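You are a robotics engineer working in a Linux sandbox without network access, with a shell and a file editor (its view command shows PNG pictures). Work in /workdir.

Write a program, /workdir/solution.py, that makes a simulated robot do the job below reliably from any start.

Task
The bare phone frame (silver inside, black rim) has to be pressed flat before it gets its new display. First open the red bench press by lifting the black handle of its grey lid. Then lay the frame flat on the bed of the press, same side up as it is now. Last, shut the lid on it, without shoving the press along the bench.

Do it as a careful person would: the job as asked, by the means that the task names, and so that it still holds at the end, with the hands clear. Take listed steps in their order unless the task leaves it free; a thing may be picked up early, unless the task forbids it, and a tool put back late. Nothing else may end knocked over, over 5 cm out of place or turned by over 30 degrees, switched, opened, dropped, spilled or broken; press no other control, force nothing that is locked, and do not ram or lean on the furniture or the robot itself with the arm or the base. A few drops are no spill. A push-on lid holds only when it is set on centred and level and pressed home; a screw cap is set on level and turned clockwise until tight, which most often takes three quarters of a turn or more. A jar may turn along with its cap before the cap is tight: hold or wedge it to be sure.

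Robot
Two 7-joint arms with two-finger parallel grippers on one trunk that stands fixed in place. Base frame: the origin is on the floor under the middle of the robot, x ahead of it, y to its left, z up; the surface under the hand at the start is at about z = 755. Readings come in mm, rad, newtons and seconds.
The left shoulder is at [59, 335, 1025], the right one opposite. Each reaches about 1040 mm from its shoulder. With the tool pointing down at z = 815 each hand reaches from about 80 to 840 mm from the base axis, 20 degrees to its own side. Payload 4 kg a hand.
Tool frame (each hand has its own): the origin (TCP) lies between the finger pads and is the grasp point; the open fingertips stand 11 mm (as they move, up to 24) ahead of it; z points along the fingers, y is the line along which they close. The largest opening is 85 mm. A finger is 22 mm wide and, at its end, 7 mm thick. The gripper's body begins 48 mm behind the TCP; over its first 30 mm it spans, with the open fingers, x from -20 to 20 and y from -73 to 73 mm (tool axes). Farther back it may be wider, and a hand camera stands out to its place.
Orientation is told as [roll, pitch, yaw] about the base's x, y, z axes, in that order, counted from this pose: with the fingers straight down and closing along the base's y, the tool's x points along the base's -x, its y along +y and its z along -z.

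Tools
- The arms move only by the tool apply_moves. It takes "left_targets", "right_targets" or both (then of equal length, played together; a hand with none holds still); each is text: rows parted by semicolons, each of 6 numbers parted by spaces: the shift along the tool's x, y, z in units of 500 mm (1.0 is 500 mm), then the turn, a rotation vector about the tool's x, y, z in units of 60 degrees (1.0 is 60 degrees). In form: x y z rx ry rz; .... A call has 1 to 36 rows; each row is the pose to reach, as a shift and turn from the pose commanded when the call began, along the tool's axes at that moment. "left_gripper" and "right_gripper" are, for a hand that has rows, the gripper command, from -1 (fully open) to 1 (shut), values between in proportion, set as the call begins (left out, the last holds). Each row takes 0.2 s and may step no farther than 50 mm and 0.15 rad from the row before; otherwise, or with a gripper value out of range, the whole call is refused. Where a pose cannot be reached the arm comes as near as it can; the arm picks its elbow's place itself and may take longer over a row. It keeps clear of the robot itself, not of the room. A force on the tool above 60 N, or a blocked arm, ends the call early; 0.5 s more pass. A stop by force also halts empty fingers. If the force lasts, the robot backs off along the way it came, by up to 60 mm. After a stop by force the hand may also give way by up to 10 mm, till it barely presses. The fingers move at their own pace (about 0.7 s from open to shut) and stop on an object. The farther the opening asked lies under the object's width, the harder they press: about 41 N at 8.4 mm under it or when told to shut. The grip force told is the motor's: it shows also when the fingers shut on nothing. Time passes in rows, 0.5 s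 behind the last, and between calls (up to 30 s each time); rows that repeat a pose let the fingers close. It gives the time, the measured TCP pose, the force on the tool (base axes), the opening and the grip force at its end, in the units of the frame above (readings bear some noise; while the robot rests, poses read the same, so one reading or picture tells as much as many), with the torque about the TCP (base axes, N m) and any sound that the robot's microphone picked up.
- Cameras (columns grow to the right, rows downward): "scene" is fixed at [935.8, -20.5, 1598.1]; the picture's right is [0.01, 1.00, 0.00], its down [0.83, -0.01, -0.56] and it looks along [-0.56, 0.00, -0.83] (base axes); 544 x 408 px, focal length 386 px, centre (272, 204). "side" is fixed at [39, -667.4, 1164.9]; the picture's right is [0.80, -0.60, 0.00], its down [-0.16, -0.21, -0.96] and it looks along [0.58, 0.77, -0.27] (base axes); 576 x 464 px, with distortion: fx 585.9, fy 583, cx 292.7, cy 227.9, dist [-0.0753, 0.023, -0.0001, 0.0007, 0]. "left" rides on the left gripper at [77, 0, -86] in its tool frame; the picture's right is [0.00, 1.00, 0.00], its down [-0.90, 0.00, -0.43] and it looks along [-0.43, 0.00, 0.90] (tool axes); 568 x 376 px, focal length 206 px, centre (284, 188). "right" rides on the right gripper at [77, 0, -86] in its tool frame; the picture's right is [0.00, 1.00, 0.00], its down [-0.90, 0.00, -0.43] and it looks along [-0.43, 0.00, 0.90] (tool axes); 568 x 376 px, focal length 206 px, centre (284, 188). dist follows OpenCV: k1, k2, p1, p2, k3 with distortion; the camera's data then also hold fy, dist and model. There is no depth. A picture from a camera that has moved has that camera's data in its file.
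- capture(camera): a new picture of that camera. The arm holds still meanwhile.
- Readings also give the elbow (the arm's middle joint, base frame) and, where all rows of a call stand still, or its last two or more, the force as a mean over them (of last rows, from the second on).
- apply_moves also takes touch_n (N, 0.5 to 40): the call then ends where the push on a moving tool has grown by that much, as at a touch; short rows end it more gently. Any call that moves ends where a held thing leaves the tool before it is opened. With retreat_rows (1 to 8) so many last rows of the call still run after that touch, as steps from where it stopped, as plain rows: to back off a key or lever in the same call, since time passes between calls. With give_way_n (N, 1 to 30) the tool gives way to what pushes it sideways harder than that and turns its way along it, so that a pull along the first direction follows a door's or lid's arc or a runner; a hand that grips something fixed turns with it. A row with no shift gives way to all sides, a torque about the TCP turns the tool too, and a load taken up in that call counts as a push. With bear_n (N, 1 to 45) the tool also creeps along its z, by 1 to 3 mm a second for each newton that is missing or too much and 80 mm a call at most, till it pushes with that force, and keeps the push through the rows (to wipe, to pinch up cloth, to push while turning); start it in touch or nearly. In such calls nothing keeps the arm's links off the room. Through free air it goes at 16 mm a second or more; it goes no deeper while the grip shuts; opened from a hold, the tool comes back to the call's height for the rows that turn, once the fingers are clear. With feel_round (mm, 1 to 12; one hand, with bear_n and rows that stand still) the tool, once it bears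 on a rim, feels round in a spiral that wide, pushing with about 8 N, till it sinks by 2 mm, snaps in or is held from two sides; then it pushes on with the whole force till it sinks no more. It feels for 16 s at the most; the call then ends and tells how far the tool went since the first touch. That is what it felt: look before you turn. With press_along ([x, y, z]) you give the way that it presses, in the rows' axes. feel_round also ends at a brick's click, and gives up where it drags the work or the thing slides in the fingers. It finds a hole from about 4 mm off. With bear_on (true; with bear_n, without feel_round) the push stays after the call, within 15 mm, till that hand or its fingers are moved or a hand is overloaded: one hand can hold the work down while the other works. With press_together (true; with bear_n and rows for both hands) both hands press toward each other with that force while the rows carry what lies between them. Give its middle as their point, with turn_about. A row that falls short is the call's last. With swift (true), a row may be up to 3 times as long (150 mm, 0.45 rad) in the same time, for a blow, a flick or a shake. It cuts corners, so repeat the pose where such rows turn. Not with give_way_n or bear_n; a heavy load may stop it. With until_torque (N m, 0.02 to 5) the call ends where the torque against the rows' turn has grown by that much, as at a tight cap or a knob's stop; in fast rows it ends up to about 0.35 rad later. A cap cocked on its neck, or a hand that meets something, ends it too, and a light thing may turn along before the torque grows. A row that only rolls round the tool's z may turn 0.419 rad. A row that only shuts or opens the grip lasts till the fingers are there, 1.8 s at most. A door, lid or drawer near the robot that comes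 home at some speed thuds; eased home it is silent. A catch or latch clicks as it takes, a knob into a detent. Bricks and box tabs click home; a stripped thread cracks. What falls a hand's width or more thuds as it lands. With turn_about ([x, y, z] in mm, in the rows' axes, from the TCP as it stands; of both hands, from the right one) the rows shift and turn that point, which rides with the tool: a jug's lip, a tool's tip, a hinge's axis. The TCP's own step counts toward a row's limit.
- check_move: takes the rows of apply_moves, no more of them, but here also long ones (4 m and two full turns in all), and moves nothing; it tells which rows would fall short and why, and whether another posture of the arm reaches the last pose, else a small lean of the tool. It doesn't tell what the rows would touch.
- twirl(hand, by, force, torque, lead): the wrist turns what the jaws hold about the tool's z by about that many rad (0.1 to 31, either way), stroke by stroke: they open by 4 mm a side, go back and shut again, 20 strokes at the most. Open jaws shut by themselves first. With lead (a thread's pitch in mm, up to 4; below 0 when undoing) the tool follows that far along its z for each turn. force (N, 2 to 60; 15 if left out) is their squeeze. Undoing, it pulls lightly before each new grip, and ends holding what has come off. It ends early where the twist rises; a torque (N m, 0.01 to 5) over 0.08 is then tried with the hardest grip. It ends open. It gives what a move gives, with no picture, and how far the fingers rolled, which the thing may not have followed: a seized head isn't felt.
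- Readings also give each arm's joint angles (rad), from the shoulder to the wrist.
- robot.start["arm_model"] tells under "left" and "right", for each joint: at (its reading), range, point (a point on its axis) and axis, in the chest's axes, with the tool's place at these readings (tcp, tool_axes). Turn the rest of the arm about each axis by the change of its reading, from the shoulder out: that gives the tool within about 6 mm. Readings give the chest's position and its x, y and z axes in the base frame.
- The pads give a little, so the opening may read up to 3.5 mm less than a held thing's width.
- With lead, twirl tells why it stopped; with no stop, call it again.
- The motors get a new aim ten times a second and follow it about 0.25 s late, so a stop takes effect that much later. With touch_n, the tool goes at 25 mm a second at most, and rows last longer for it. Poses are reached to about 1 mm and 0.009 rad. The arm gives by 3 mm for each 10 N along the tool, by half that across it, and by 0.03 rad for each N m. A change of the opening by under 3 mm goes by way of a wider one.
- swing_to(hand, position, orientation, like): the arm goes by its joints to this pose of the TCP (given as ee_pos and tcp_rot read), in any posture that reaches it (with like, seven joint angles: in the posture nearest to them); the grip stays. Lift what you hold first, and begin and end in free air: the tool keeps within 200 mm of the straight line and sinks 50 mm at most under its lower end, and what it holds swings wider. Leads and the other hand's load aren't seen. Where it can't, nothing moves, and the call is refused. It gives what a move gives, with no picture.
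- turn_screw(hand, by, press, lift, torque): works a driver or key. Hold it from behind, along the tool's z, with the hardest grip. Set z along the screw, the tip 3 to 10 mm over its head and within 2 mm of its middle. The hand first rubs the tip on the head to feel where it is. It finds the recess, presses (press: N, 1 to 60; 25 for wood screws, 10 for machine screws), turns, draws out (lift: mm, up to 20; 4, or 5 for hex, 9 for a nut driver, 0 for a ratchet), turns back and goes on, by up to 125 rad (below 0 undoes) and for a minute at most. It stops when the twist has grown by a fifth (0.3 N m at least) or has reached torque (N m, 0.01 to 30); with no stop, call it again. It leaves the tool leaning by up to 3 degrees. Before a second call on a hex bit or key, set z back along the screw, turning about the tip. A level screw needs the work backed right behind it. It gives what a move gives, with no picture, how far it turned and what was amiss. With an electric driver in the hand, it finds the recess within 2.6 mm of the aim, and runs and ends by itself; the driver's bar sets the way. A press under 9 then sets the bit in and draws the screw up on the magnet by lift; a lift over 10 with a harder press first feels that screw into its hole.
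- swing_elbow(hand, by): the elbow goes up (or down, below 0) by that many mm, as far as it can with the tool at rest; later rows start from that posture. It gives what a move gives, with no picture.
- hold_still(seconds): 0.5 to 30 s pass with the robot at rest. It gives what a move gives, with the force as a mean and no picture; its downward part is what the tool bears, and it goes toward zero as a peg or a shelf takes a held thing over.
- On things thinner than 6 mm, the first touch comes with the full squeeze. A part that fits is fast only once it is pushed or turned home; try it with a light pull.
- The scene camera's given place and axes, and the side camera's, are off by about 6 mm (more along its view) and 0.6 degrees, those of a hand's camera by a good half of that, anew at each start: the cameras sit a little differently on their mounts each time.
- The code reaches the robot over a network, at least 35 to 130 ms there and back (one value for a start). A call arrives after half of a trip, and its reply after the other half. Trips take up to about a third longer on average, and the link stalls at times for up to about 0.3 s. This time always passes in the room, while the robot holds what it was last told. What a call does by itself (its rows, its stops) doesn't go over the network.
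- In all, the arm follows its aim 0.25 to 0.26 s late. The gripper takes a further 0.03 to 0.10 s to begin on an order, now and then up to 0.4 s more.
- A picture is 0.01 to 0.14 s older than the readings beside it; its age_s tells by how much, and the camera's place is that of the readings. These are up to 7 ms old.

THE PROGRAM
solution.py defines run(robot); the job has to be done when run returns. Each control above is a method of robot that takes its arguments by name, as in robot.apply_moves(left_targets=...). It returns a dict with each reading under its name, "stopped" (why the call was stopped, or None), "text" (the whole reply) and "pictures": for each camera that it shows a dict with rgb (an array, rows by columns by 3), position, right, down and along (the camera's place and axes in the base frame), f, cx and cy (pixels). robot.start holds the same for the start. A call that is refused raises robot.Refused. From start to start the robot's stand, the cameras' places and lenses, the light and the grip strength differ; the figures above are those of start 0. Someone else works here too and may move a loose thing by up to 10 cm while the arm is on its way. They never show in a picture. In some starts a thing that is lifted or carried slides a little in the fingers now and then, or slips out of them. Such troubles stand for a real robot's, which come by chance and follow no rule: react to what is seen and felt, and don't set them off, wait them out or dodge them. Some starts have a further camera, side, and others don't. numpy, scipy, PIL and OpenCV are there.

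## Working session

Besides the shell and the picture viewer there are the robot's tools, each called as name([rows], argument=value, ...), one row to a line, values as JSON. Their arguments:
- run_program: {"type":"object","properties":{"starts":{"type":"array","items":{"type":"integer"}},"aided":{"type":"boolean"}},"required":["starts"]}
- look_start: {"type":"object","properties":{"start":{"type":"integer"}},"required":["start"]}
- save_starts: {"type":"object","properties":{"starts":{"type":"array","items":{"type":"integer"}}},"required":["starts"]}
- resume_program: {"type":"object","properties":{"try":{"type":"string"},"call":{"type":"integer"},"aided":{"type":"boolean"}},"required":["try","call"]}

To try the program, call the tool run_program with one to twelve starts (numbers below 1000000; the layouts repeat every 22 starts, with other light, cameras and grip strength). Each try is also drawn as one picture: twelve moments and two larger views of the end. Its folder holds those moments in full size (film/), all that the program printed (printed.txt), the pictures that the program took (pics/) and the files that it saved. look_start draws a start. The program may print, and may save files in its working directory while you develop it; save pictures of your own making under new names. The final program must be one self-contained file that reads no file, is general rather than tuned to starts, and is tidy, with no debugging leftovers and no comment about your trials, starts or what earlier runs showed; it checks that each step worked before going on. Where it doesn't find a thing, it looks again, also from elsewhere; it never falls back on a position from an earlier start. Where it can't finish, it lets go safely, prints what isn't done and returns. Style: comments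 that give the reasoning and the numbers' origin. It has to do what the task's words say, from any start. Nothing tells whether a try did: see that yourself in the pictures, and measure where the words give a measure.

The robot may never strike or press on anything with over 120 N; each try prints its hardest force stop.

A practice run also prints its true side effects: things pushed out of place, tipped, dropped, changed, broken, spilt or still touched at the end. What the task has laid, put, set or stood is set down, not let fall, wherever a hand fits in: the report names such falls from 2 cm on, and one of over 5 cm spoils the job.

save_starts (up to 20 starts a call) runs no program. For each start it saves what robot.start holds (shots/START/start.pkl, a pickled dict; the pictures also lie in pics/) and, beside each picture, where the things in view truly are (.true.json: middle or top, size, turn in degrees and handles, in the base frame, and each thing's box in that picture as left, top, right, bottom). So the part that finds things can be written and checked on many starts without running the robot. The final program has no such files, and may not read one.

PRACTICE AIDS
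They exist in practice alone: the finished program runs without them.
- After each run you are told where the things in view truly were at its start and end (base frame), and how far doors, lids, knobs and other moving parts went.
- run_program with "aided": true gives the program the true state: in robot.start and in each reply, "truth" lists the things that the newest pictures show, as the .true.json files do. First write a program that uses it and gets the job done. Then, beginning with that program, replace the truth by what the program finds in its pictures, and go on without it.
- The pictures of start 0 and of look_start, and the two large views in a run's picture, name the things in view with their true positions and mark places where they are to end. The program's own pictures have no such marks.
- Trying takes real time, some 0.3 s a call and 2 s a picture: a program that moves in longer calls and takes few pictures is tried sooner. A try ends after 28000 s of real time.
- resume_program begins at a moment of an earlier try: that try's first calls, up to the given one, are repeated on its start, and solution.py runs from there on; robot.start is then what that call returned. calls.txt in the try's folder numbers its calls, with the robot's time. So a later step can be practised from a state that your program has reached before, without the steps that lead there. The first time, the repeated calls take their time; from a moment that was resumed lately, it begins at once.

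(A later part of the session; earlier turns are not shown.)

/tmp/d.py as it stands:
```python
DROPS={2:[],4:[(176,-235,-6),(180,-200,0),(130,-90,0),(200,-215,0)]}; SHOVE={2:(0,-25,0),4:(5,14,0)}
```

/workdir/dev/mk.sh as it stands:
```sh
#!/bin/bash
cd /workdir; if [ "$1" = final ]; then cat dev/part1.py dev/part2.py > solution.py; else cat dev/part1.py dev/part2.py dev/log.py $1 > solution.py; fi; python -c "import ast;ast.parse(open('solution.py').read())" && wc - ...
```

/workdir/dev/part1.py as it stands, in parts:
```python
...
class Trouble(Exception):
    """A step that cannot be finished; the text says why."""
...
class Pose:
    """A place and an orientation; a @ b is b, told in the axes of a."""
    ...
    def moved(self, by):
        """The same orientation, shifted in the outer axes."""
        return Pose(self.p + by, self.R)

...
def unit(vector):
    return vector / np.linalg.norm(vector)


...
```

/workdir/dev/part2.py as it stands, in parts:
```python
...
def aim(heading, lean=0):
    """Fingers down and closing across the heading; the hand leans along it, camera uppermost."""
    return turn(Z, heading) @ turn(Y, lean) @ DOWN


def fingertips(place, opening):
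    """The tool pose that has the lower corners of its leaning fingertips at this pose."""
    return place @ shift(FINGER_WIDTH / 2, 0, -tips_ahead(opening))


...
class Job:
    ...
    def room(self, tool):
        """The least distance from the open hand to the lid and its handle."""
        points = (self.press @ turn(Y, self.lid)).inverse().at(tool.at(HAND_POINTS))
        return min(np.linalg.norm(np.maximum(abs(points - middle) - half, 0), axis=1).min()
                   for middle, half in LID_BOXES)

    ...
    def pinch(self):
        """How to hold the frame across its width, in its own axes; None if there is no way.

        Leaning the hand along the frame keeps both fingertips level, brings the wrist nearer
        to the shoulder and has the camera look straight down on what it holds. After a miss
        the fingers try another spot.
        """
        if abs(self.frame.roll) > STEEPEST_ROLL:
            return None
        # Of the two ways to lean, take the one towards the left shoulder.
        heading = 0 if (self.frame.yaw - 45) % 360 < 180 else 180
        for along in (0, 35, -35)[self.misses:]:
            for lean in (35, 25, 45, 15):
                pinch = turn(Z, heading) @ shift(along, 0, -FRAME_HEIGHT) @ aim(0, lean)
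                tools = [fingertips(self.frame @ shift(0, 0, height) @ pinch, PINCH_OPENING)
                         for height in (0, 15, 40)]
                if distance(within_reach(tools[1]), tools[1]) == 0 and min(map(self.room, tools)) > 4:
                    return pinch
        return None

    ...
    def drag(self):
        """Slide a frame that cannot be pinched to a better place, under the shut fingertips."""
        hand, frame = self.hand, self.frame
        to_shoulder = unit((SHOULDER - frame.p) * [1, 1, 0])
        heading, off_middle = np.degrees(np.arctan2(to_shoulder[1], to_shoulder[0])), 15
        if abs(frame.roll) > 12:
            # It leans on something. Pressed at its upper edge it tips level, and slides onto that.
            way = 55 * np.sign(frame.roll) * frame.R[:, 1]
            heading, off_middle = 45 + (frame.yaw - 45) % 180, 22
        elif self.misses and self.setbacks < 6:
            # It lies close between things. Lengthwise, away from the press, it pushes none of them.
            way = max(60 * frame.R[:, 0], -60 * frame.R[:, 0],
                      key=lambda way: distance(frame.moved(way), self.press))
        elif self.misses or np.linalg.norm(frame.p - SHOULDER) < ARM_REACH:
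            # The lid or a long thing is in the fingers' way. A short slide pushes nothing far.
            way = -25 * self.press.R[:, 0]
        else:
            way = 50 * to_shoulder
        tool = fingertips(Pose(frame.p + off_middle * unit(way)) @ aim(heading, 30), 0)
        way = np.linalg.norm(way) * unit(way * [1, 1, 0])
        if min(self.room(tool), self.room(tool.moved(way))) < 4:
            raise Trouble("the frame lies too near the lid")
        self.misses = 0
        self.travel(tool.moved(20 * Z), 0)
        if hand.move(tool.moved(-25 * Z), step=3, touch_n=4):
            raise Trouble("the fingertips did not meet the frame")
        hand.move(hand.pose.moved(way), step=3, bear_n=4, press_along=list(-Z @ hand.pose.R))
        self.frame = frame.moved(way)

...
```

```bash
cd /workdir; awk '/#### DROP 180/{f=1} f' runs/016_start4/log.txt | grep -E "DROP|TROUBLE|TRUE|move<pick_up|drag|grip<pick|approach<pick" | grep -v see_press| sed -E 's/q\[[^]]*\]//; s/\| \(\[4.*//' | cut -c1-150 | head -90
```

```text
#### DROP 180 -200
   pic v26 left look<look_from<find_frame<lay_frame<_rep2 TRUE ([594.0, -240.0, 766.0], 89.0, 4) 
 139.3 move<approach<pick_up<lay_frame<_rep2        n10 [ 590.1 -240.6  830.2] rot[-4. 34. 87.] F[ 0. -0. -0.] w80.6 g0   
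   pic v27 left look<pick_up<lay_frame<_rep2 TRUE ([594.0, -240.0, 766.0], 89.0, 4) 
 141.8 move<approach<pick_up<lay_frame<_rep2        n4  [ 593.3 -241.1  795. ] rot[-4. 36. 87.] F[-0.  0. -1.] w80.6 g0   
   pic v28 left look<pick_up<lay_frame<_rep2 TRUE ([594.0, -240.0, 766.0], 89.0, 4) 
 142.9 move<approach<pick_up<lay_frame<_rep2        n1  [ 592.7 -240.3  793.5] rot[-4. 35. 86.] F[0. 0. 4.] w80.9 g2   
 144.1 move<pick_up<lay_frame<_rep2                 n11 [ 592.5 -240.4  793.8] rot[-4. 35. 87.] F[0. 0. 2.] w80.2 g1  STOP:row 3 (left hand): the forc
!!! TROUBLE the fingers landed on something beside the frame
   pic v30 left look<look_from<find_frame<lay_frame<_rep2 TRUE ([594.0, -240.0, 766.0], 89.0, 4) 
 157.6 move<approach<pick_up<lay_frame<_rep2        n4  [ 590.3 -204.7  830.6] rot[-4. 34. 87.] F[-0.  1.  0.] w80.5 g0   
   pic v31 left look<pick_up<lay_frame<_rep2 TRUE ([594.0, -240.0, 766.0], 89.0, 4) 
 160.6 move<approach<pick_up<lay_frame<_rep2        n4  [ 591.9 -206.1  793.1] rot[-5. 35. 86.] F[-1. -0. -0.] w80.5 g0   
   pic v32 left look<pick_up<lay_frame<_rep2 TRUE ([594.0, -240.0, 766.0], 89.0, 4) 
 161.8 move<approach<pick_up<lay_frame<_rep2        n1  [ 592.3 -206.   789.9] rot[-5. 35. 86.] F[ 0.  0. -0.] w80.5 g0   
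 163.7 move<pick_up<lay_frame<_rep2                 n9  [ 592.8 -206.5  783.9] rot[-5. 34. 86.] F[-0.  0. -0.] w80.5 g1  STOP:row 7 (left hand): the f
!!! TROUBLE the fingers landed on something beside the frame
   pic v34 left look<look_from<find_frame<lay_frame<_rep2 TRUE ([594.0, -240.0, 766.0], 89.0, 4) 
 179.4 move<approach<pick_up<lay_frame<_rep2        n11 [ 588.9 -276.2  829.3] rot[-4. 34. 87.] F[-0. -0.  0.] w80.4 g0   
   pic v35 left look<pick_up<lay_frame<_rep2 TRUE ([594.0, -240.0, 766.0], 89.0, 4) 
 181.9 move<approach<pick_up<lay_frame<_rep2        n4  [ 594.3 -275.1  797.3] rot[ 1. 36. 90.] F[-1.  0.  2.] w80.4 g0   
   pic v36 left look<pick_up<lay_frame<_rep2 TRUE ([594.0, -240.0, 766.0], 89.0, 4) 
 183.4 move<approach<pick_up<lay_frame<_rep2        n2  [ 591.  -276.2  792.9] rot[-8. 36. 85.] F[ 1. -0.  4.] w80.4 g1   
 184.7 move<pick_up<lay_frame<_rep2                 n10 [ 590.7 -276.   792.8] rot[-8. 36. 85.] F[-1. -0.  2.] w80.4 g0  STOP:row 3 (left hand): the f
!!! TROUBLE the fingers landed on something beside the frame
   pic v38 left look<look_from<find_frame<lay_frame<_rep2 TRUE ([594.0, -240.0, 766.0], 89.0, 4) 
 198.2 move<travel<travel<drag<_drag2<lay_frame     n2  [ 592.3 -178.4  935.4] rot[ 0. 35. 90.] F[ 1. -1.  0.] w85.1 g0   
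 201.0 move<travel<travel<drag<_drag2<lay_frame     n7  [ 590.9 -252.1  933.3] rot[  0.  30. 133.] F[-0. -0.  0.] w0.0 g24   
 206.3 move<approach<travel<travel<drag<_drag2      n12 [ 592.3 -251.7  815.7] rot[  0.  30. 133.] F[-0.  1.  0.] w0.0 g23   
 209.1 move<drag<_drag2<lay_frame<_rep2             n16 [ 592.5 -251.9  791.9] rot[ -0.  30. 133.] F[0. 0. 1.] w0.0 g24  STOP:row 11 (left hand): the 
 213.7 move<drag<_drag2<lay_frame<_rep2             n20 [ 590.8 -310.8  788.5] rot[ -0.  30. 133.] F[0. 1. 3.] w0.0 g21   
   pic v40 left look<look_from<find_frame<lay_frame<_rep2 TRUE ([594.0, -293.0, 763.0], 88.0, 0) 
 228.6 move<approach<pick_up<lay_frame<_rep2        n7  [ 594.5 -293.4  826. ] rot[ 0. 34. 88.] F[0. 0. 0.] w80.4 g0   
   pic v41 left look<pick_up<lay_frame<_rep2 TRUE ([594.0, -293.0, 763.0], 88.0, 0) 
 231.0 move<approach<pick_up<lay_frame<_rep2        n4  [ 593.4 -294.9  793.8] rot[-1. 36. 87.] F[1. 0. 0.] w80.4 g0   
   pic v42 left look<pick_up<lay_frame<_rep2 TRUE ([594.0, -293.0, 763.0], 88.0, 0) 
 232.4 move<approach<pick_up<lay_frame<_rep2        n1  [ 594.8 -293.1  786.9] rot[ 1. 35. 88.] F[0. 1. 0.] w80.4 g1   
 233.6 move<pick_up<lay_frame<_rep2                 n9  [ 594.9 -293.4  786.8] rot[ 1. 35. 88.] F[ 0. -1.  2.] w80.4 g1  STOP:row 3 (left hand): the f
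!!! TROUBLE the fingers landed on something beside the frame
   pic v44 left look<look_from<find_frame<lay_frame<_rep2 TRUE ([594.0, -293.0, 763.0], 88.0, 0) 
 247.3 move<approach<pick_up<lay_frame<_rep2        n5  [ 596.3 -259.1  826.4] rot[ 1. 34. 88.] F[-0.  0. -0.] w80.5 g0   
   pic v45 left look<pick_up<lay_frame<_rep2 TRUE ([594.0, -293.0, 763.0], 88.0, 0) 
 249.6 move<approach<pick_up<lay_frame<_rep2        n4  [ 596.9 -259.8  796.3] rot[-1. 36. 87.] F[0. 0. 5.] w80.8 g2   
   pic v46 left look<pick_up<lay_frame<_rep2 TRUE ([594.0, -293.0, 763.0], 88.0, 0) 
 250.8 move<approach<pick_up<lay_frame<_rep2        n1  [ 597.6 -260.4  795.1] rot[-1. 35. 87.] F[ 0. -0. 10.] w81.0 g3   
 252.2 move<pick_up<lay_frame<_rep2                 n13 [ 598.  -261.1  795.6] rot[-2. 35. 87.] F[ 0. -0.  2.] w80.3 g0  STOP:row 4 (left hand): the f
!!! TROUBLE the fingers landed on something beside the frame
   pic v48 left look<look_from<find_frame<lay_frame<_rep2 TRUE ([594.0, -293.0, 763.0], 88.0, 0) 
 268.2 move<approach<pick_up<lay_frame<_rep2        n10 [ 591.6 -324.8  827.7] rot[-1. 44. 87.] F[ 0.  0. -1.] w80.5 g0   
   pic v49 left look<pick_up<lay_frame<_rep2 TRUE ([594.0, -293.0, 763.0], 88.0, 0) 
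 270.5 move<approach<pick_up<lay_frame<_rep2        n4  [ 595.8 -325.2  791.2] rot[ 2. 46. 89.] F[ 0.  0. -0.] w80.5 g0   
   pic v50 left look<pick_up<lay_frame<_rep2 TRUE ([594.0, -293.0, 763.0], 88.0, 0) 
 272.6 move<approach<pick_up<lay_frame<_rep2        n1  [ 592.4 -326.4  787.7] rot[ 0. 46. 88.] F[-0.  0. -0.] w80.5 g0   
 274.9 move<pick_up<lay_frame<_rep2                 n9  [ 592.1 -327.3  772.1] rot[-0. 46. 88.] F[-0.  0.  0.] w80.5 g0   
 275.7 move<pick_up<lay_frame<_rep2                 n1  [ 593.  -323.3  774.1] rot[-0. 46. 88.] F[ 0. -0.  0.] w80.5 g0   
 277.3 grip<pick_up<lay_frame<_rep2                 n4  [ 593.2 -323.4  774.6] rot[-1. 46. 87.] F[-0.  0.  0.] w70.5 g30   
   pic v51 left look<carry<_bring2<lay_frame<_rep2 TRUE ([595.0, -293.0, 773.0], 87.0, 0) 
   pic v52 left look<carry<_bring2<lay_frame<_rep2 TRUE ([547.0, -128.0, 806.0], 90.0, 1) 
   pic v53 left _bring2<lay_frame<_rep2 TRUE ([547.0, -128.0, 772.0], 90.0, 7) 
#### DROP 130 -90
   pic v55 left look<look_from<find_frame<lay_frame<_rep2 TRUE ([547.0, -128.0, 772.0], 90.0, 7) 
 298.1 move<approach<pick_up<lay_frame<_rep2        n9  [ 550.3 -128.3  837.4] rot[ 2. 21. 91.] F[ 1. -0.  0.] w80.3 g0   
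   pic v56 left look<pick_up<lay_frame<_rep2 TRUE ([547.0, -128.0, 772.0], 90.0, 7) 
 300.7 move<approach<pick_up<lay_frame<_rep2        n4  [ 551.1 -132.8  806.9] rot[ 2. 22. 91.] F[2. 3. 7.] w81.8 g4   
   pic v57 left look<pick_up<lay_frame<_rep2 TRUE ([547.0, -128.0, 772.0], 90.0, 7) 
 302.3 move<approach<pick_up<lay_frame<_rep2        n2  [ 556.  -133.7  806.9] rot[ 7. 22. 92.] F[-2.  0.  3.] w81.8 g0  STOP:row 2 (left hand): the f
!!! TROUBLE the hand met something in its way
   pic v59 left look<look_from<find_frame<lay_frame<_rep2 TRUE ([547.0, -128.0, 772.0], 90.0, 7) 
 317.4 move<approach<pick_up<lay_frame<_rep2        n11 [ 549.6 -156.2  840.9] rot[ 2. 41. 91.] F[ 1. -0. -0.] w80.3 g0   
   pic v60 left look<pick_up<lay_frame<_rep2 TRUE ([547.0, -128.0, 772.0], 90.0, 7) 
 319.6 move<approach<pick_up<lay_frame<_rep2        n4  [ 549.9 -161.4  806.2] rot[ 7. 42. 94.] F[-1. -1.  2.] w80.3 g0   
   pic v61 left look<pick_up<lay_frame<_rep2 TRUE ([547.0, -128.0, 772.0], 90.0, 7) 
 320.9 move<approach<pick_up<lay_frame<_rep2        n1  [ 547.5 -162.5  800.7] rot[ 2. 43. 92.] F[-1. -3.  1.] w79.8 g0   
 322.1 move<pick_up<lay_frame<_rep2                 n9  [ 547.2 -162.3  799.7] rot[ 2. 43. 91.] F[-1. -2.  2.] w79.8 g0  STOP:row 3 (left hand): the f
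!!! TROUBLE the fingers landed on something beside the frame
   pic v63 left look<look_from<find_frame<lay_frame<_rep2 TRUE ([547.0, -128.0, 772.0], 90.0, 7) 
 336.5 move<approach<pick_up<lay_frame<_rep2        n11 [ 548.7 -156.1  839.7] rot[ 1. 41. 91.] F[-1.  1.  0.] w80.6 g0   
   pic v64 left look<pick_up<lay_frame<_rep2 TRUE ([547.0, -128.0, 772.0], 90.0, 7) 
 338.9 move<approach<pick_up<lay_frame<_rep2        n4  [ 551.  -162.2  806.6] rot[ 7. 42. 94.] F[ 0. -1.  2.] w80.6 g0   
   pic v65 left look<pick_up<lay_frame<_rep2 TRUE ([547.0, -128.0, 772.0], 90.0, 7) 
 339.9 move<approach<pick_up<lay_frame<_rep2        n1  [ 549.4 -162.8  804. ] rot[ 8. 42. 95.] F[ 1. -1.  4.] w80.6 g1   
 341.4 move<pick_up<lay_frame<_rep2                 n10 [ 548.7 -165.   801.6] rot[ 7. 42. 94.] F[-2. -1.  2.] w80.2 g0  STOP:row 4 (left hand): the f
!!! TROUBLE the fingers landed on something beside the frame
   pic v67 left look<look_from<find_frame<lay_frame<_rep2 TRUE ([547.0, -128.0, 772.0], 90.0, 7) 
!!! TROUBLE the frame lies too near the lid
   pic v69 left look<look_from<find_frame<lay_frame<_rep2 TRUE ([547.0, -128.0, 772.0], 90.0, 7) 
!!! TROUBLE the frame lies too near the lid
   pic v71 left look<look_from<find_frame<lay_frame<_rep2 TRUE ([547.0, -128.0, 772.0], 90.0, 7) 
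!!! TROUBLE the frame lies too near the lid
   pic v73 left look<look_from<find_frame<lay_frame<_rep2 TRUE ([547.0, -128.0, 772.0], 90.0, 7) 
```

```bash
cd /workdir; python - <<'E'
s=open('dev/part2.py').read()
def rep(a,b):
    global s
    assert s.count(a)==1,(a,s.count(a)); s=s.replace(a,b)
rep('''        tool = fingertips(Pose(frame.p + off_middle * unit(way)) @ aim(heading, 30), 0)
        way = np.linalg.norm(way) * unit(way * [1, 1, 0])
        if min(self.room(tool), self.room(tool.moved(way))) < 4:
            raise Trouble("the frame lies too near the lid")
''','''        spot = Pose(frame.p + off_middle * unit(way))
        way = np.linalg.norm(way) * unit(way * [1, 1, 0])
        for heading in (heading, 90, 45):
            tool = fingertips(spot @ aim(heading, 30), 0)
            if min(self.room(tool), self.room(tool.moved(way))) > 4:
                break
        else:
            raise Trouble("the frame lies too near the lid")
''')
rep("for along in (0, 35, -35)[self.misses:]:","for along in (0, -45, 45)[self.misses:]:")
open('dev/part2.py','w').write(s)
E
echo "DROPS={4:[(130,-90,0),(200,-215,0)],8:[(180,-200,0),(185,-170,0)],10:[(190,-140,0),(165,-210,0),(100,-235,0)]}; SHOVE={}" > /tmp/d.py; cat dev/ids.py /tmp/d.py dev/drop.py > /tmp/x.py; dev/mk.sh /tmp/x.py
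```

```text
1009 solution.py
```

run_program(starts=[4,8,10], aided=true)

```text
start 4: the program ran to its end; ended at 244 s after 135 calls; force stops 0; side effects: none; picture: runs/017_start4/film.png
truly, at the start (base frame, mm): press lid middle [370.0, -40.0, 790.0], turned to -4.0 degrees (shut 0.0, open 110.0); phone frame middle [695.0, -29.0, 795.0], turned 90.0 degrees; press bed top [364.0, -40.0, 774.0], turned 90.0 degrees; glue tin middle [525.0, -285.0, 769.0], turned -90.0 degrees; steel screw dish middle [527.0, -200.0, 768.0], turned 90.0 degrees; spray head middle [751.0, -254.0, 884.0], turned 128.0 degrees; steel tweezers middle [523.0, 60.0, 763.0], turned 86.0 degrees; tweezer arm middle [526.0, 49.0, 763.0], turned to -0.0 degrees (shut 0.0, open 4.0); spray trigger middle [765.0, -272.0, 952.0], turned to -0.0 degrees (shut 0.0, open 22.0); tape roll middle [662.0, -255.0, 770.0], turned 90.0 degrees; bonding press middle [363.0, -40.0, 777.0], turned -90.0 degrees; glass cleaner bottle middle [740.0, -240.0, 856.0], turned 128.0 degrees; blue glue brush middle [505.0, -68.0, 763.0], turned 92.0 degrees; small black battery middle [667.0, -200.0, 762.0], turned 82.0 degrees; wireless charging pad middle [530.0, -600.0, 770.0], turned -90.0 degrees; laptop lid middle [729.0, 18.0, 788.0], turned to -0.0 degrees (shut 0.0, open 130.0)
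truly, at the end (base frame, mm): press lid middle [369.0, -40.0, 793.0], turned to -0.3 degrees (shut 0.0, open 110.0); phone frame middle [364.0, -41.0, 778.0], turned 90.0 degrees; press bed top [364.0, -40.0, 774.0], turned 90.0 degrees; bonding press middle [363.0, -40.0, 777.0], turned -90.0 degrees; steel tweezers middle [523.0, 60.0, 763.0], turned 86.0 degrees; tweezer arm middle [526.0, 49.0, 763.0], turned to -0.0 degrees (shut 0.0, open 4.0); blue glue brush middle [505.0, -68.0, 763.0], turned 92.0 degrees; steel screw dish middle [529.0, -201.0, 768.0], turned 92.0 degrees; glue tin middle [525.0, -285.0, 769.0], turned -90.0 degrees; wireless charging pad middle [530.0, -600.0, 770.0], turned -90.0 degrees; laptop lid middle [729.0, 18.0, 788.0], turned to -0.0 degrees (shut 0.0, open 130.0); grey laptop middle [729.0, 18.0, 771.0], turned 85.0 degrees; spray head middle [751.0, -254.0, 884.0], turned 128.0 degrees; spray trigger middle [765.0, -272.0, 952.0], turned to -0.0 degrees (shut 0.0, open 22.0); small black battery middle [667.0, -200.0, 762.0], turned 82.0 degrees
truly, parts that move: press lid turns from 0 (shut) to 110 (open) degrees: -4 at the start, -4 to 110 on the way, -0.3 at the end; tweezer arm turns from 0 (shut) to 4 (open) degrees: -0 at the start, -0 to -0 on the way, -0 at the end; spray trigger turns from 0 (shut) to 22 (open) degrees: -0 at the start, -0 to -0 on the way, -0 at the end; laptop lid turns from 0 (shut) to 130 (open) degrees: -0 at the start, -0 to -0 on the way, -0 at the end; new phone display flex cable turns from 0 (shut) to 170 (open) degrees: -0 at the start, -0 to -0 on the way, -0 at the end
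DROP at (130, -90) -> ([128.0, -89.0, -19.0], 90.0, 7)
!!! TROUBLE the hand met something in its way
   recovered after 38 s
DROP at (200, -215) -> ([194.0, -215.0, -16.0], 94.0, 19)
   recovered after 23 s
   push [-25.2   0.1   7.9] 90.22742995616662

start 8: the program ran to its end; ended at 413 s after 217 calls; force stops 0; side effects: none; picture: runs/017_start8/film.png
truly, at the start (base frame, mm): press lid middle [370.0, 10.0, 790.0], turned to -4.0 degrees (shut 0.0, open 110.0); phone frame middle [695.0, 20.0, 795.0], turned 90.0 degrees; press bed top [364.0, 10.0, 774.0], turned 90.0 degrees; spray head middle [751.0, -205.0, 884.0], turned 128.0 degrees; glue tin middle [525.0, -235.0, 769.0], turned -90.0 degrees; steel screw dish middle [527.0, -150.0, 768.0], turned 90.0 degrees; spray trigger middle [765.0, -222.0, 952.0], turned to -0.0 degrees (shut 0.0, open 22.0); tape roll middle [662.0, -205.0, 770.0], turned 90.0 degrees; glass cleaner bottle middle [740.0, -190.0, 856.0], turned 128.0 degrees; small black battery middle [667.0, -150.0, 762.0], turned 82.0 degrees; blue glue brush middle [505.0, -19.0, 763.0], turned 92.0 degrees; steel tweezers middle [523.0, 110.0, 763.0], turned 86.0 degrees; tweezer arm middle [526.0, 99.0, 763.0], turned to -0.0 degrees (shut 0.0, open 4.0); bonding press middle [363.0, 10.0, 777.0], turned -90.0 degrees; white usb adapter middle [762.0, -240.0, 763.0], turned 90.0 degrees; yellow screen guard pack middle [797.0, -182.0, 761.0], turned 88.0 degrees
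truly, at the end (base frame, mm): press lid middle [369.0, 10.0, 793.0], turned to -0.3 degrees (shut 0.0, open 110.0); phone frame middle [365.0, 10.0, 778.0], turned 90.0 degrees; press bed top [364.0, 10.0, 774.0], turned 90.0 degrees; bonding press middle [363.0, 10.0, 777.0], turned -90.0 degrees; steel tweezers middle [523.0, 110.0, 763.0], turned 86.0 degrees; tweezer arm middle [526.0, 99.0, 763.0], turned to -0.0 degrees (shut 0.0, open 4.0); blue glue brush middle [505.0, -19.0, 763.0], turned 92.0 degrees; steel screw dish middle [537.0, -150.0, 768.0], turned 88.0 degrees; wireless charging pad middle [530.0, -550.0, 770.0], turned -90.0 degrees; glue tin middle [518.0, -234.0, 769.0], turned -88.0 degrees; laptop lid middle [729.0, 67.0, 788.0], turned to -0.0 degrees (shut 0.0, open 130.0); test button middle [500.0, -660.0, 775.0], slid to -0.0 (shut 0.0, open 2.0); grey laptop middle [729.0, 67.0, 771.0], turned 85.0 degrees; small black battery middle [667.0, -151.0, 762.0], turned 82.0 degrees; spray head middle [751.0, -205.0, 884.0], turned 128.0 degrees
truly, parts that move: press lid turns from 0 (shut) to 110 (open) degrees: -4 at the start, -4 to 110 on the way, -0.3 at the end; spray trigger turns from 0 (shut) to 22 (open) degrees: -0 at the start, -0 to -0 on the way, -0 at the end; tweezer arm turns from 0 (shut) to 4 (open) degrees: -0 at the start, -0 to -0 on the way, -0 at the end; laptop lid turns from 0 (shut) to 130 (open) degrees: -0 at the start, -0 to -0 on the way, -0 at the end; new phone display flex cable turns from 0 (shut) to 170 (open) degrees: -0 at the start, -0 to -0 on the way, -0 at the end; test button slides from 0 (shut) to 2 (open) mm: -0 at the start, -0 to -0 on the way, -0 at the end
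DROP at (180, -200) -> ([178.0, -199.0, -26.0], 89.0, 4)
!!! TROUBLE the fingers landed on something beside the frame
!!! TROUBLE the fingers landed on something beside the frame
!!! TROUBLE the fingers landed on something beside the frame
   drag: roll -4 misses 3
   recovered after 115 s
!!! TROUBLE the frame slipped out or met something
!!! TROUBLE the frame slipped out or met something
!!! TROUBLE the fingers landed on something beside the frame
DROP at (185, -170) -> ([183.0, -168.0, -10.0], 90.0, 14)
   recovered after 25 s
   push [-26.1   0.5   7.9] 89.93965661851603

start 10: the program ran to its end; ended at 299 s after 173 calls; force stops 0; side effects: none; picture: runs/017_start10/film.png
truly, at the start (base frame, mm): press lid middle [370.0, -40.0, 790.0], turned to -4.0 degrees (shut 0.0, open 110.0); phone frame middle [695.0, -30.0, 795.0], turned 90.0 degrees; press bed top [364.0, -40.0, 774.0], turned 90.0 degrees; spray head middle [751.0, -255.0, 884.0], turned 128.0 degrees; glue tin middle [525.0, -285.0, 769.0], turned -90.0 degrees; steel screw dish middle [527.0, -200.0, 768.0], turned 90.0 degrees; spray trigger middle [765.0, -272.0, 952.0], turned to -0.0 degrees (shut 0.0, open 22.0); tape roll middle [662.0, -255.0, 770.0], turned 90.0 degrees; blue glue brush middle [505.0, -69.0, 763.0], turned 92.0 degrees; glass cleaner bottle middle [740.0, -240.0, 856.0], turned 128.0 degrees; small black battery middle [667.0, -200.0, 762.0], turned 82.0 degrees; steel tweezers middle [523.0, 60.0, 763.0], turned 86.0 degrees; tweezer arm middle [526.0, 49.0, 763.0], turned to -0.0 degrees (shut 0.0, open 4.0); bonding press middle [363.0, -40.0, 777.0], turned -90.0 degrees; white usb adapter middle [762.0, -290.0, 763.0], turned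 90.0 degrees; yellow screen guard pack middle [797.0, -232.0, 761.0], turned 88.0 degrees
truly, at the end (base frame, mm): press lid middle [369.0, -40.0, 793.0], turned to -0.3 degrees (shut 0.0, open 110.0); phone frame middle [365.0, -40.0, 778.0], turned 90.0 degrees; press bed top [364.0, -40.0, 774.0], turned 90.0 degrees; bonding press middle [363.0, -40.0, 777.0], turned -90.0 degrees; steel tweezers middle [523.0, 60.0, 763.0], turned 86.0 degrees; tweezer arm middle [526.0, 49.0, 763.0], turned to -0.0 degrees (shut 0.0, open 4.0); blue glue brush middle [505.0, -69.0, 763.0], turned 92.0 degrees; steel screw dish middle [527.0, -200.0, 768.0], turned 90.0 degrees; glue tin middle [526.0, -285.0, 769.0], turned -90.0 degrees; wireless charging pad middle [530.0, -600.0, 770.0], turned -90.0 degrees; laptop lid middle [729.0, 17.0, 788.0], turned to -0.0 degrees (shut 0.0, open 130.0); grey laptop middle [729.0, 17.0, 771.0], turned 85.0 degrees; spray head middle [751.0, -255.0, 884.0], turned 128.0 degrees; spray trigger middle [765.0, -272.0, 952.0], turned to -0.0 degrees (shut 0.0, open 22.0); small black battery middle [667.0, -200.0, 762.0], turned 82.0 degrees
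truly, parts that move: press lid turns from 0 (shut) to 110 (open) degrees: -4 at the start, -4 to 110 on the way, -0.3 at the end; spray trigger turns from 0 (shut) to 22 (open) degrees: -0 at the start, -0 to -0 on the way, -0 at the end; tweezer arm turns from 0 (shut) to 4 (open) degrees: -0 at the start, -0 to -0 on the way, -0 at the end; laptop lid turns from 0 (shut) to 130 (open) degrees: -0 at the start, -0 to -0 on the way, -0 at the end; new phone display flex cable turns from 0 (shut) to 170 (open) degrees: -0 at the start, -0 to -0 on the way, -0 at the end
DROP at (190, -140) -> ([185.0, -141.0, -1.0], 90.0, 10)
   recovered after 23 s
DROP at (165, -210) -> ([165.0, -209.0, -19.0], 90.0, 15)
!!! TROUBLE the fingers landed on something beside the frame
!!! TROUBLE the fingers missed the frame
   recovered after 70 s
DROP at (100, -235) -> ([101.0, -233.0, -11.0], 90.0, 0)
   recovered after 24 s
   push [-24.3   1.6   7.9] 89.66341474335177
```

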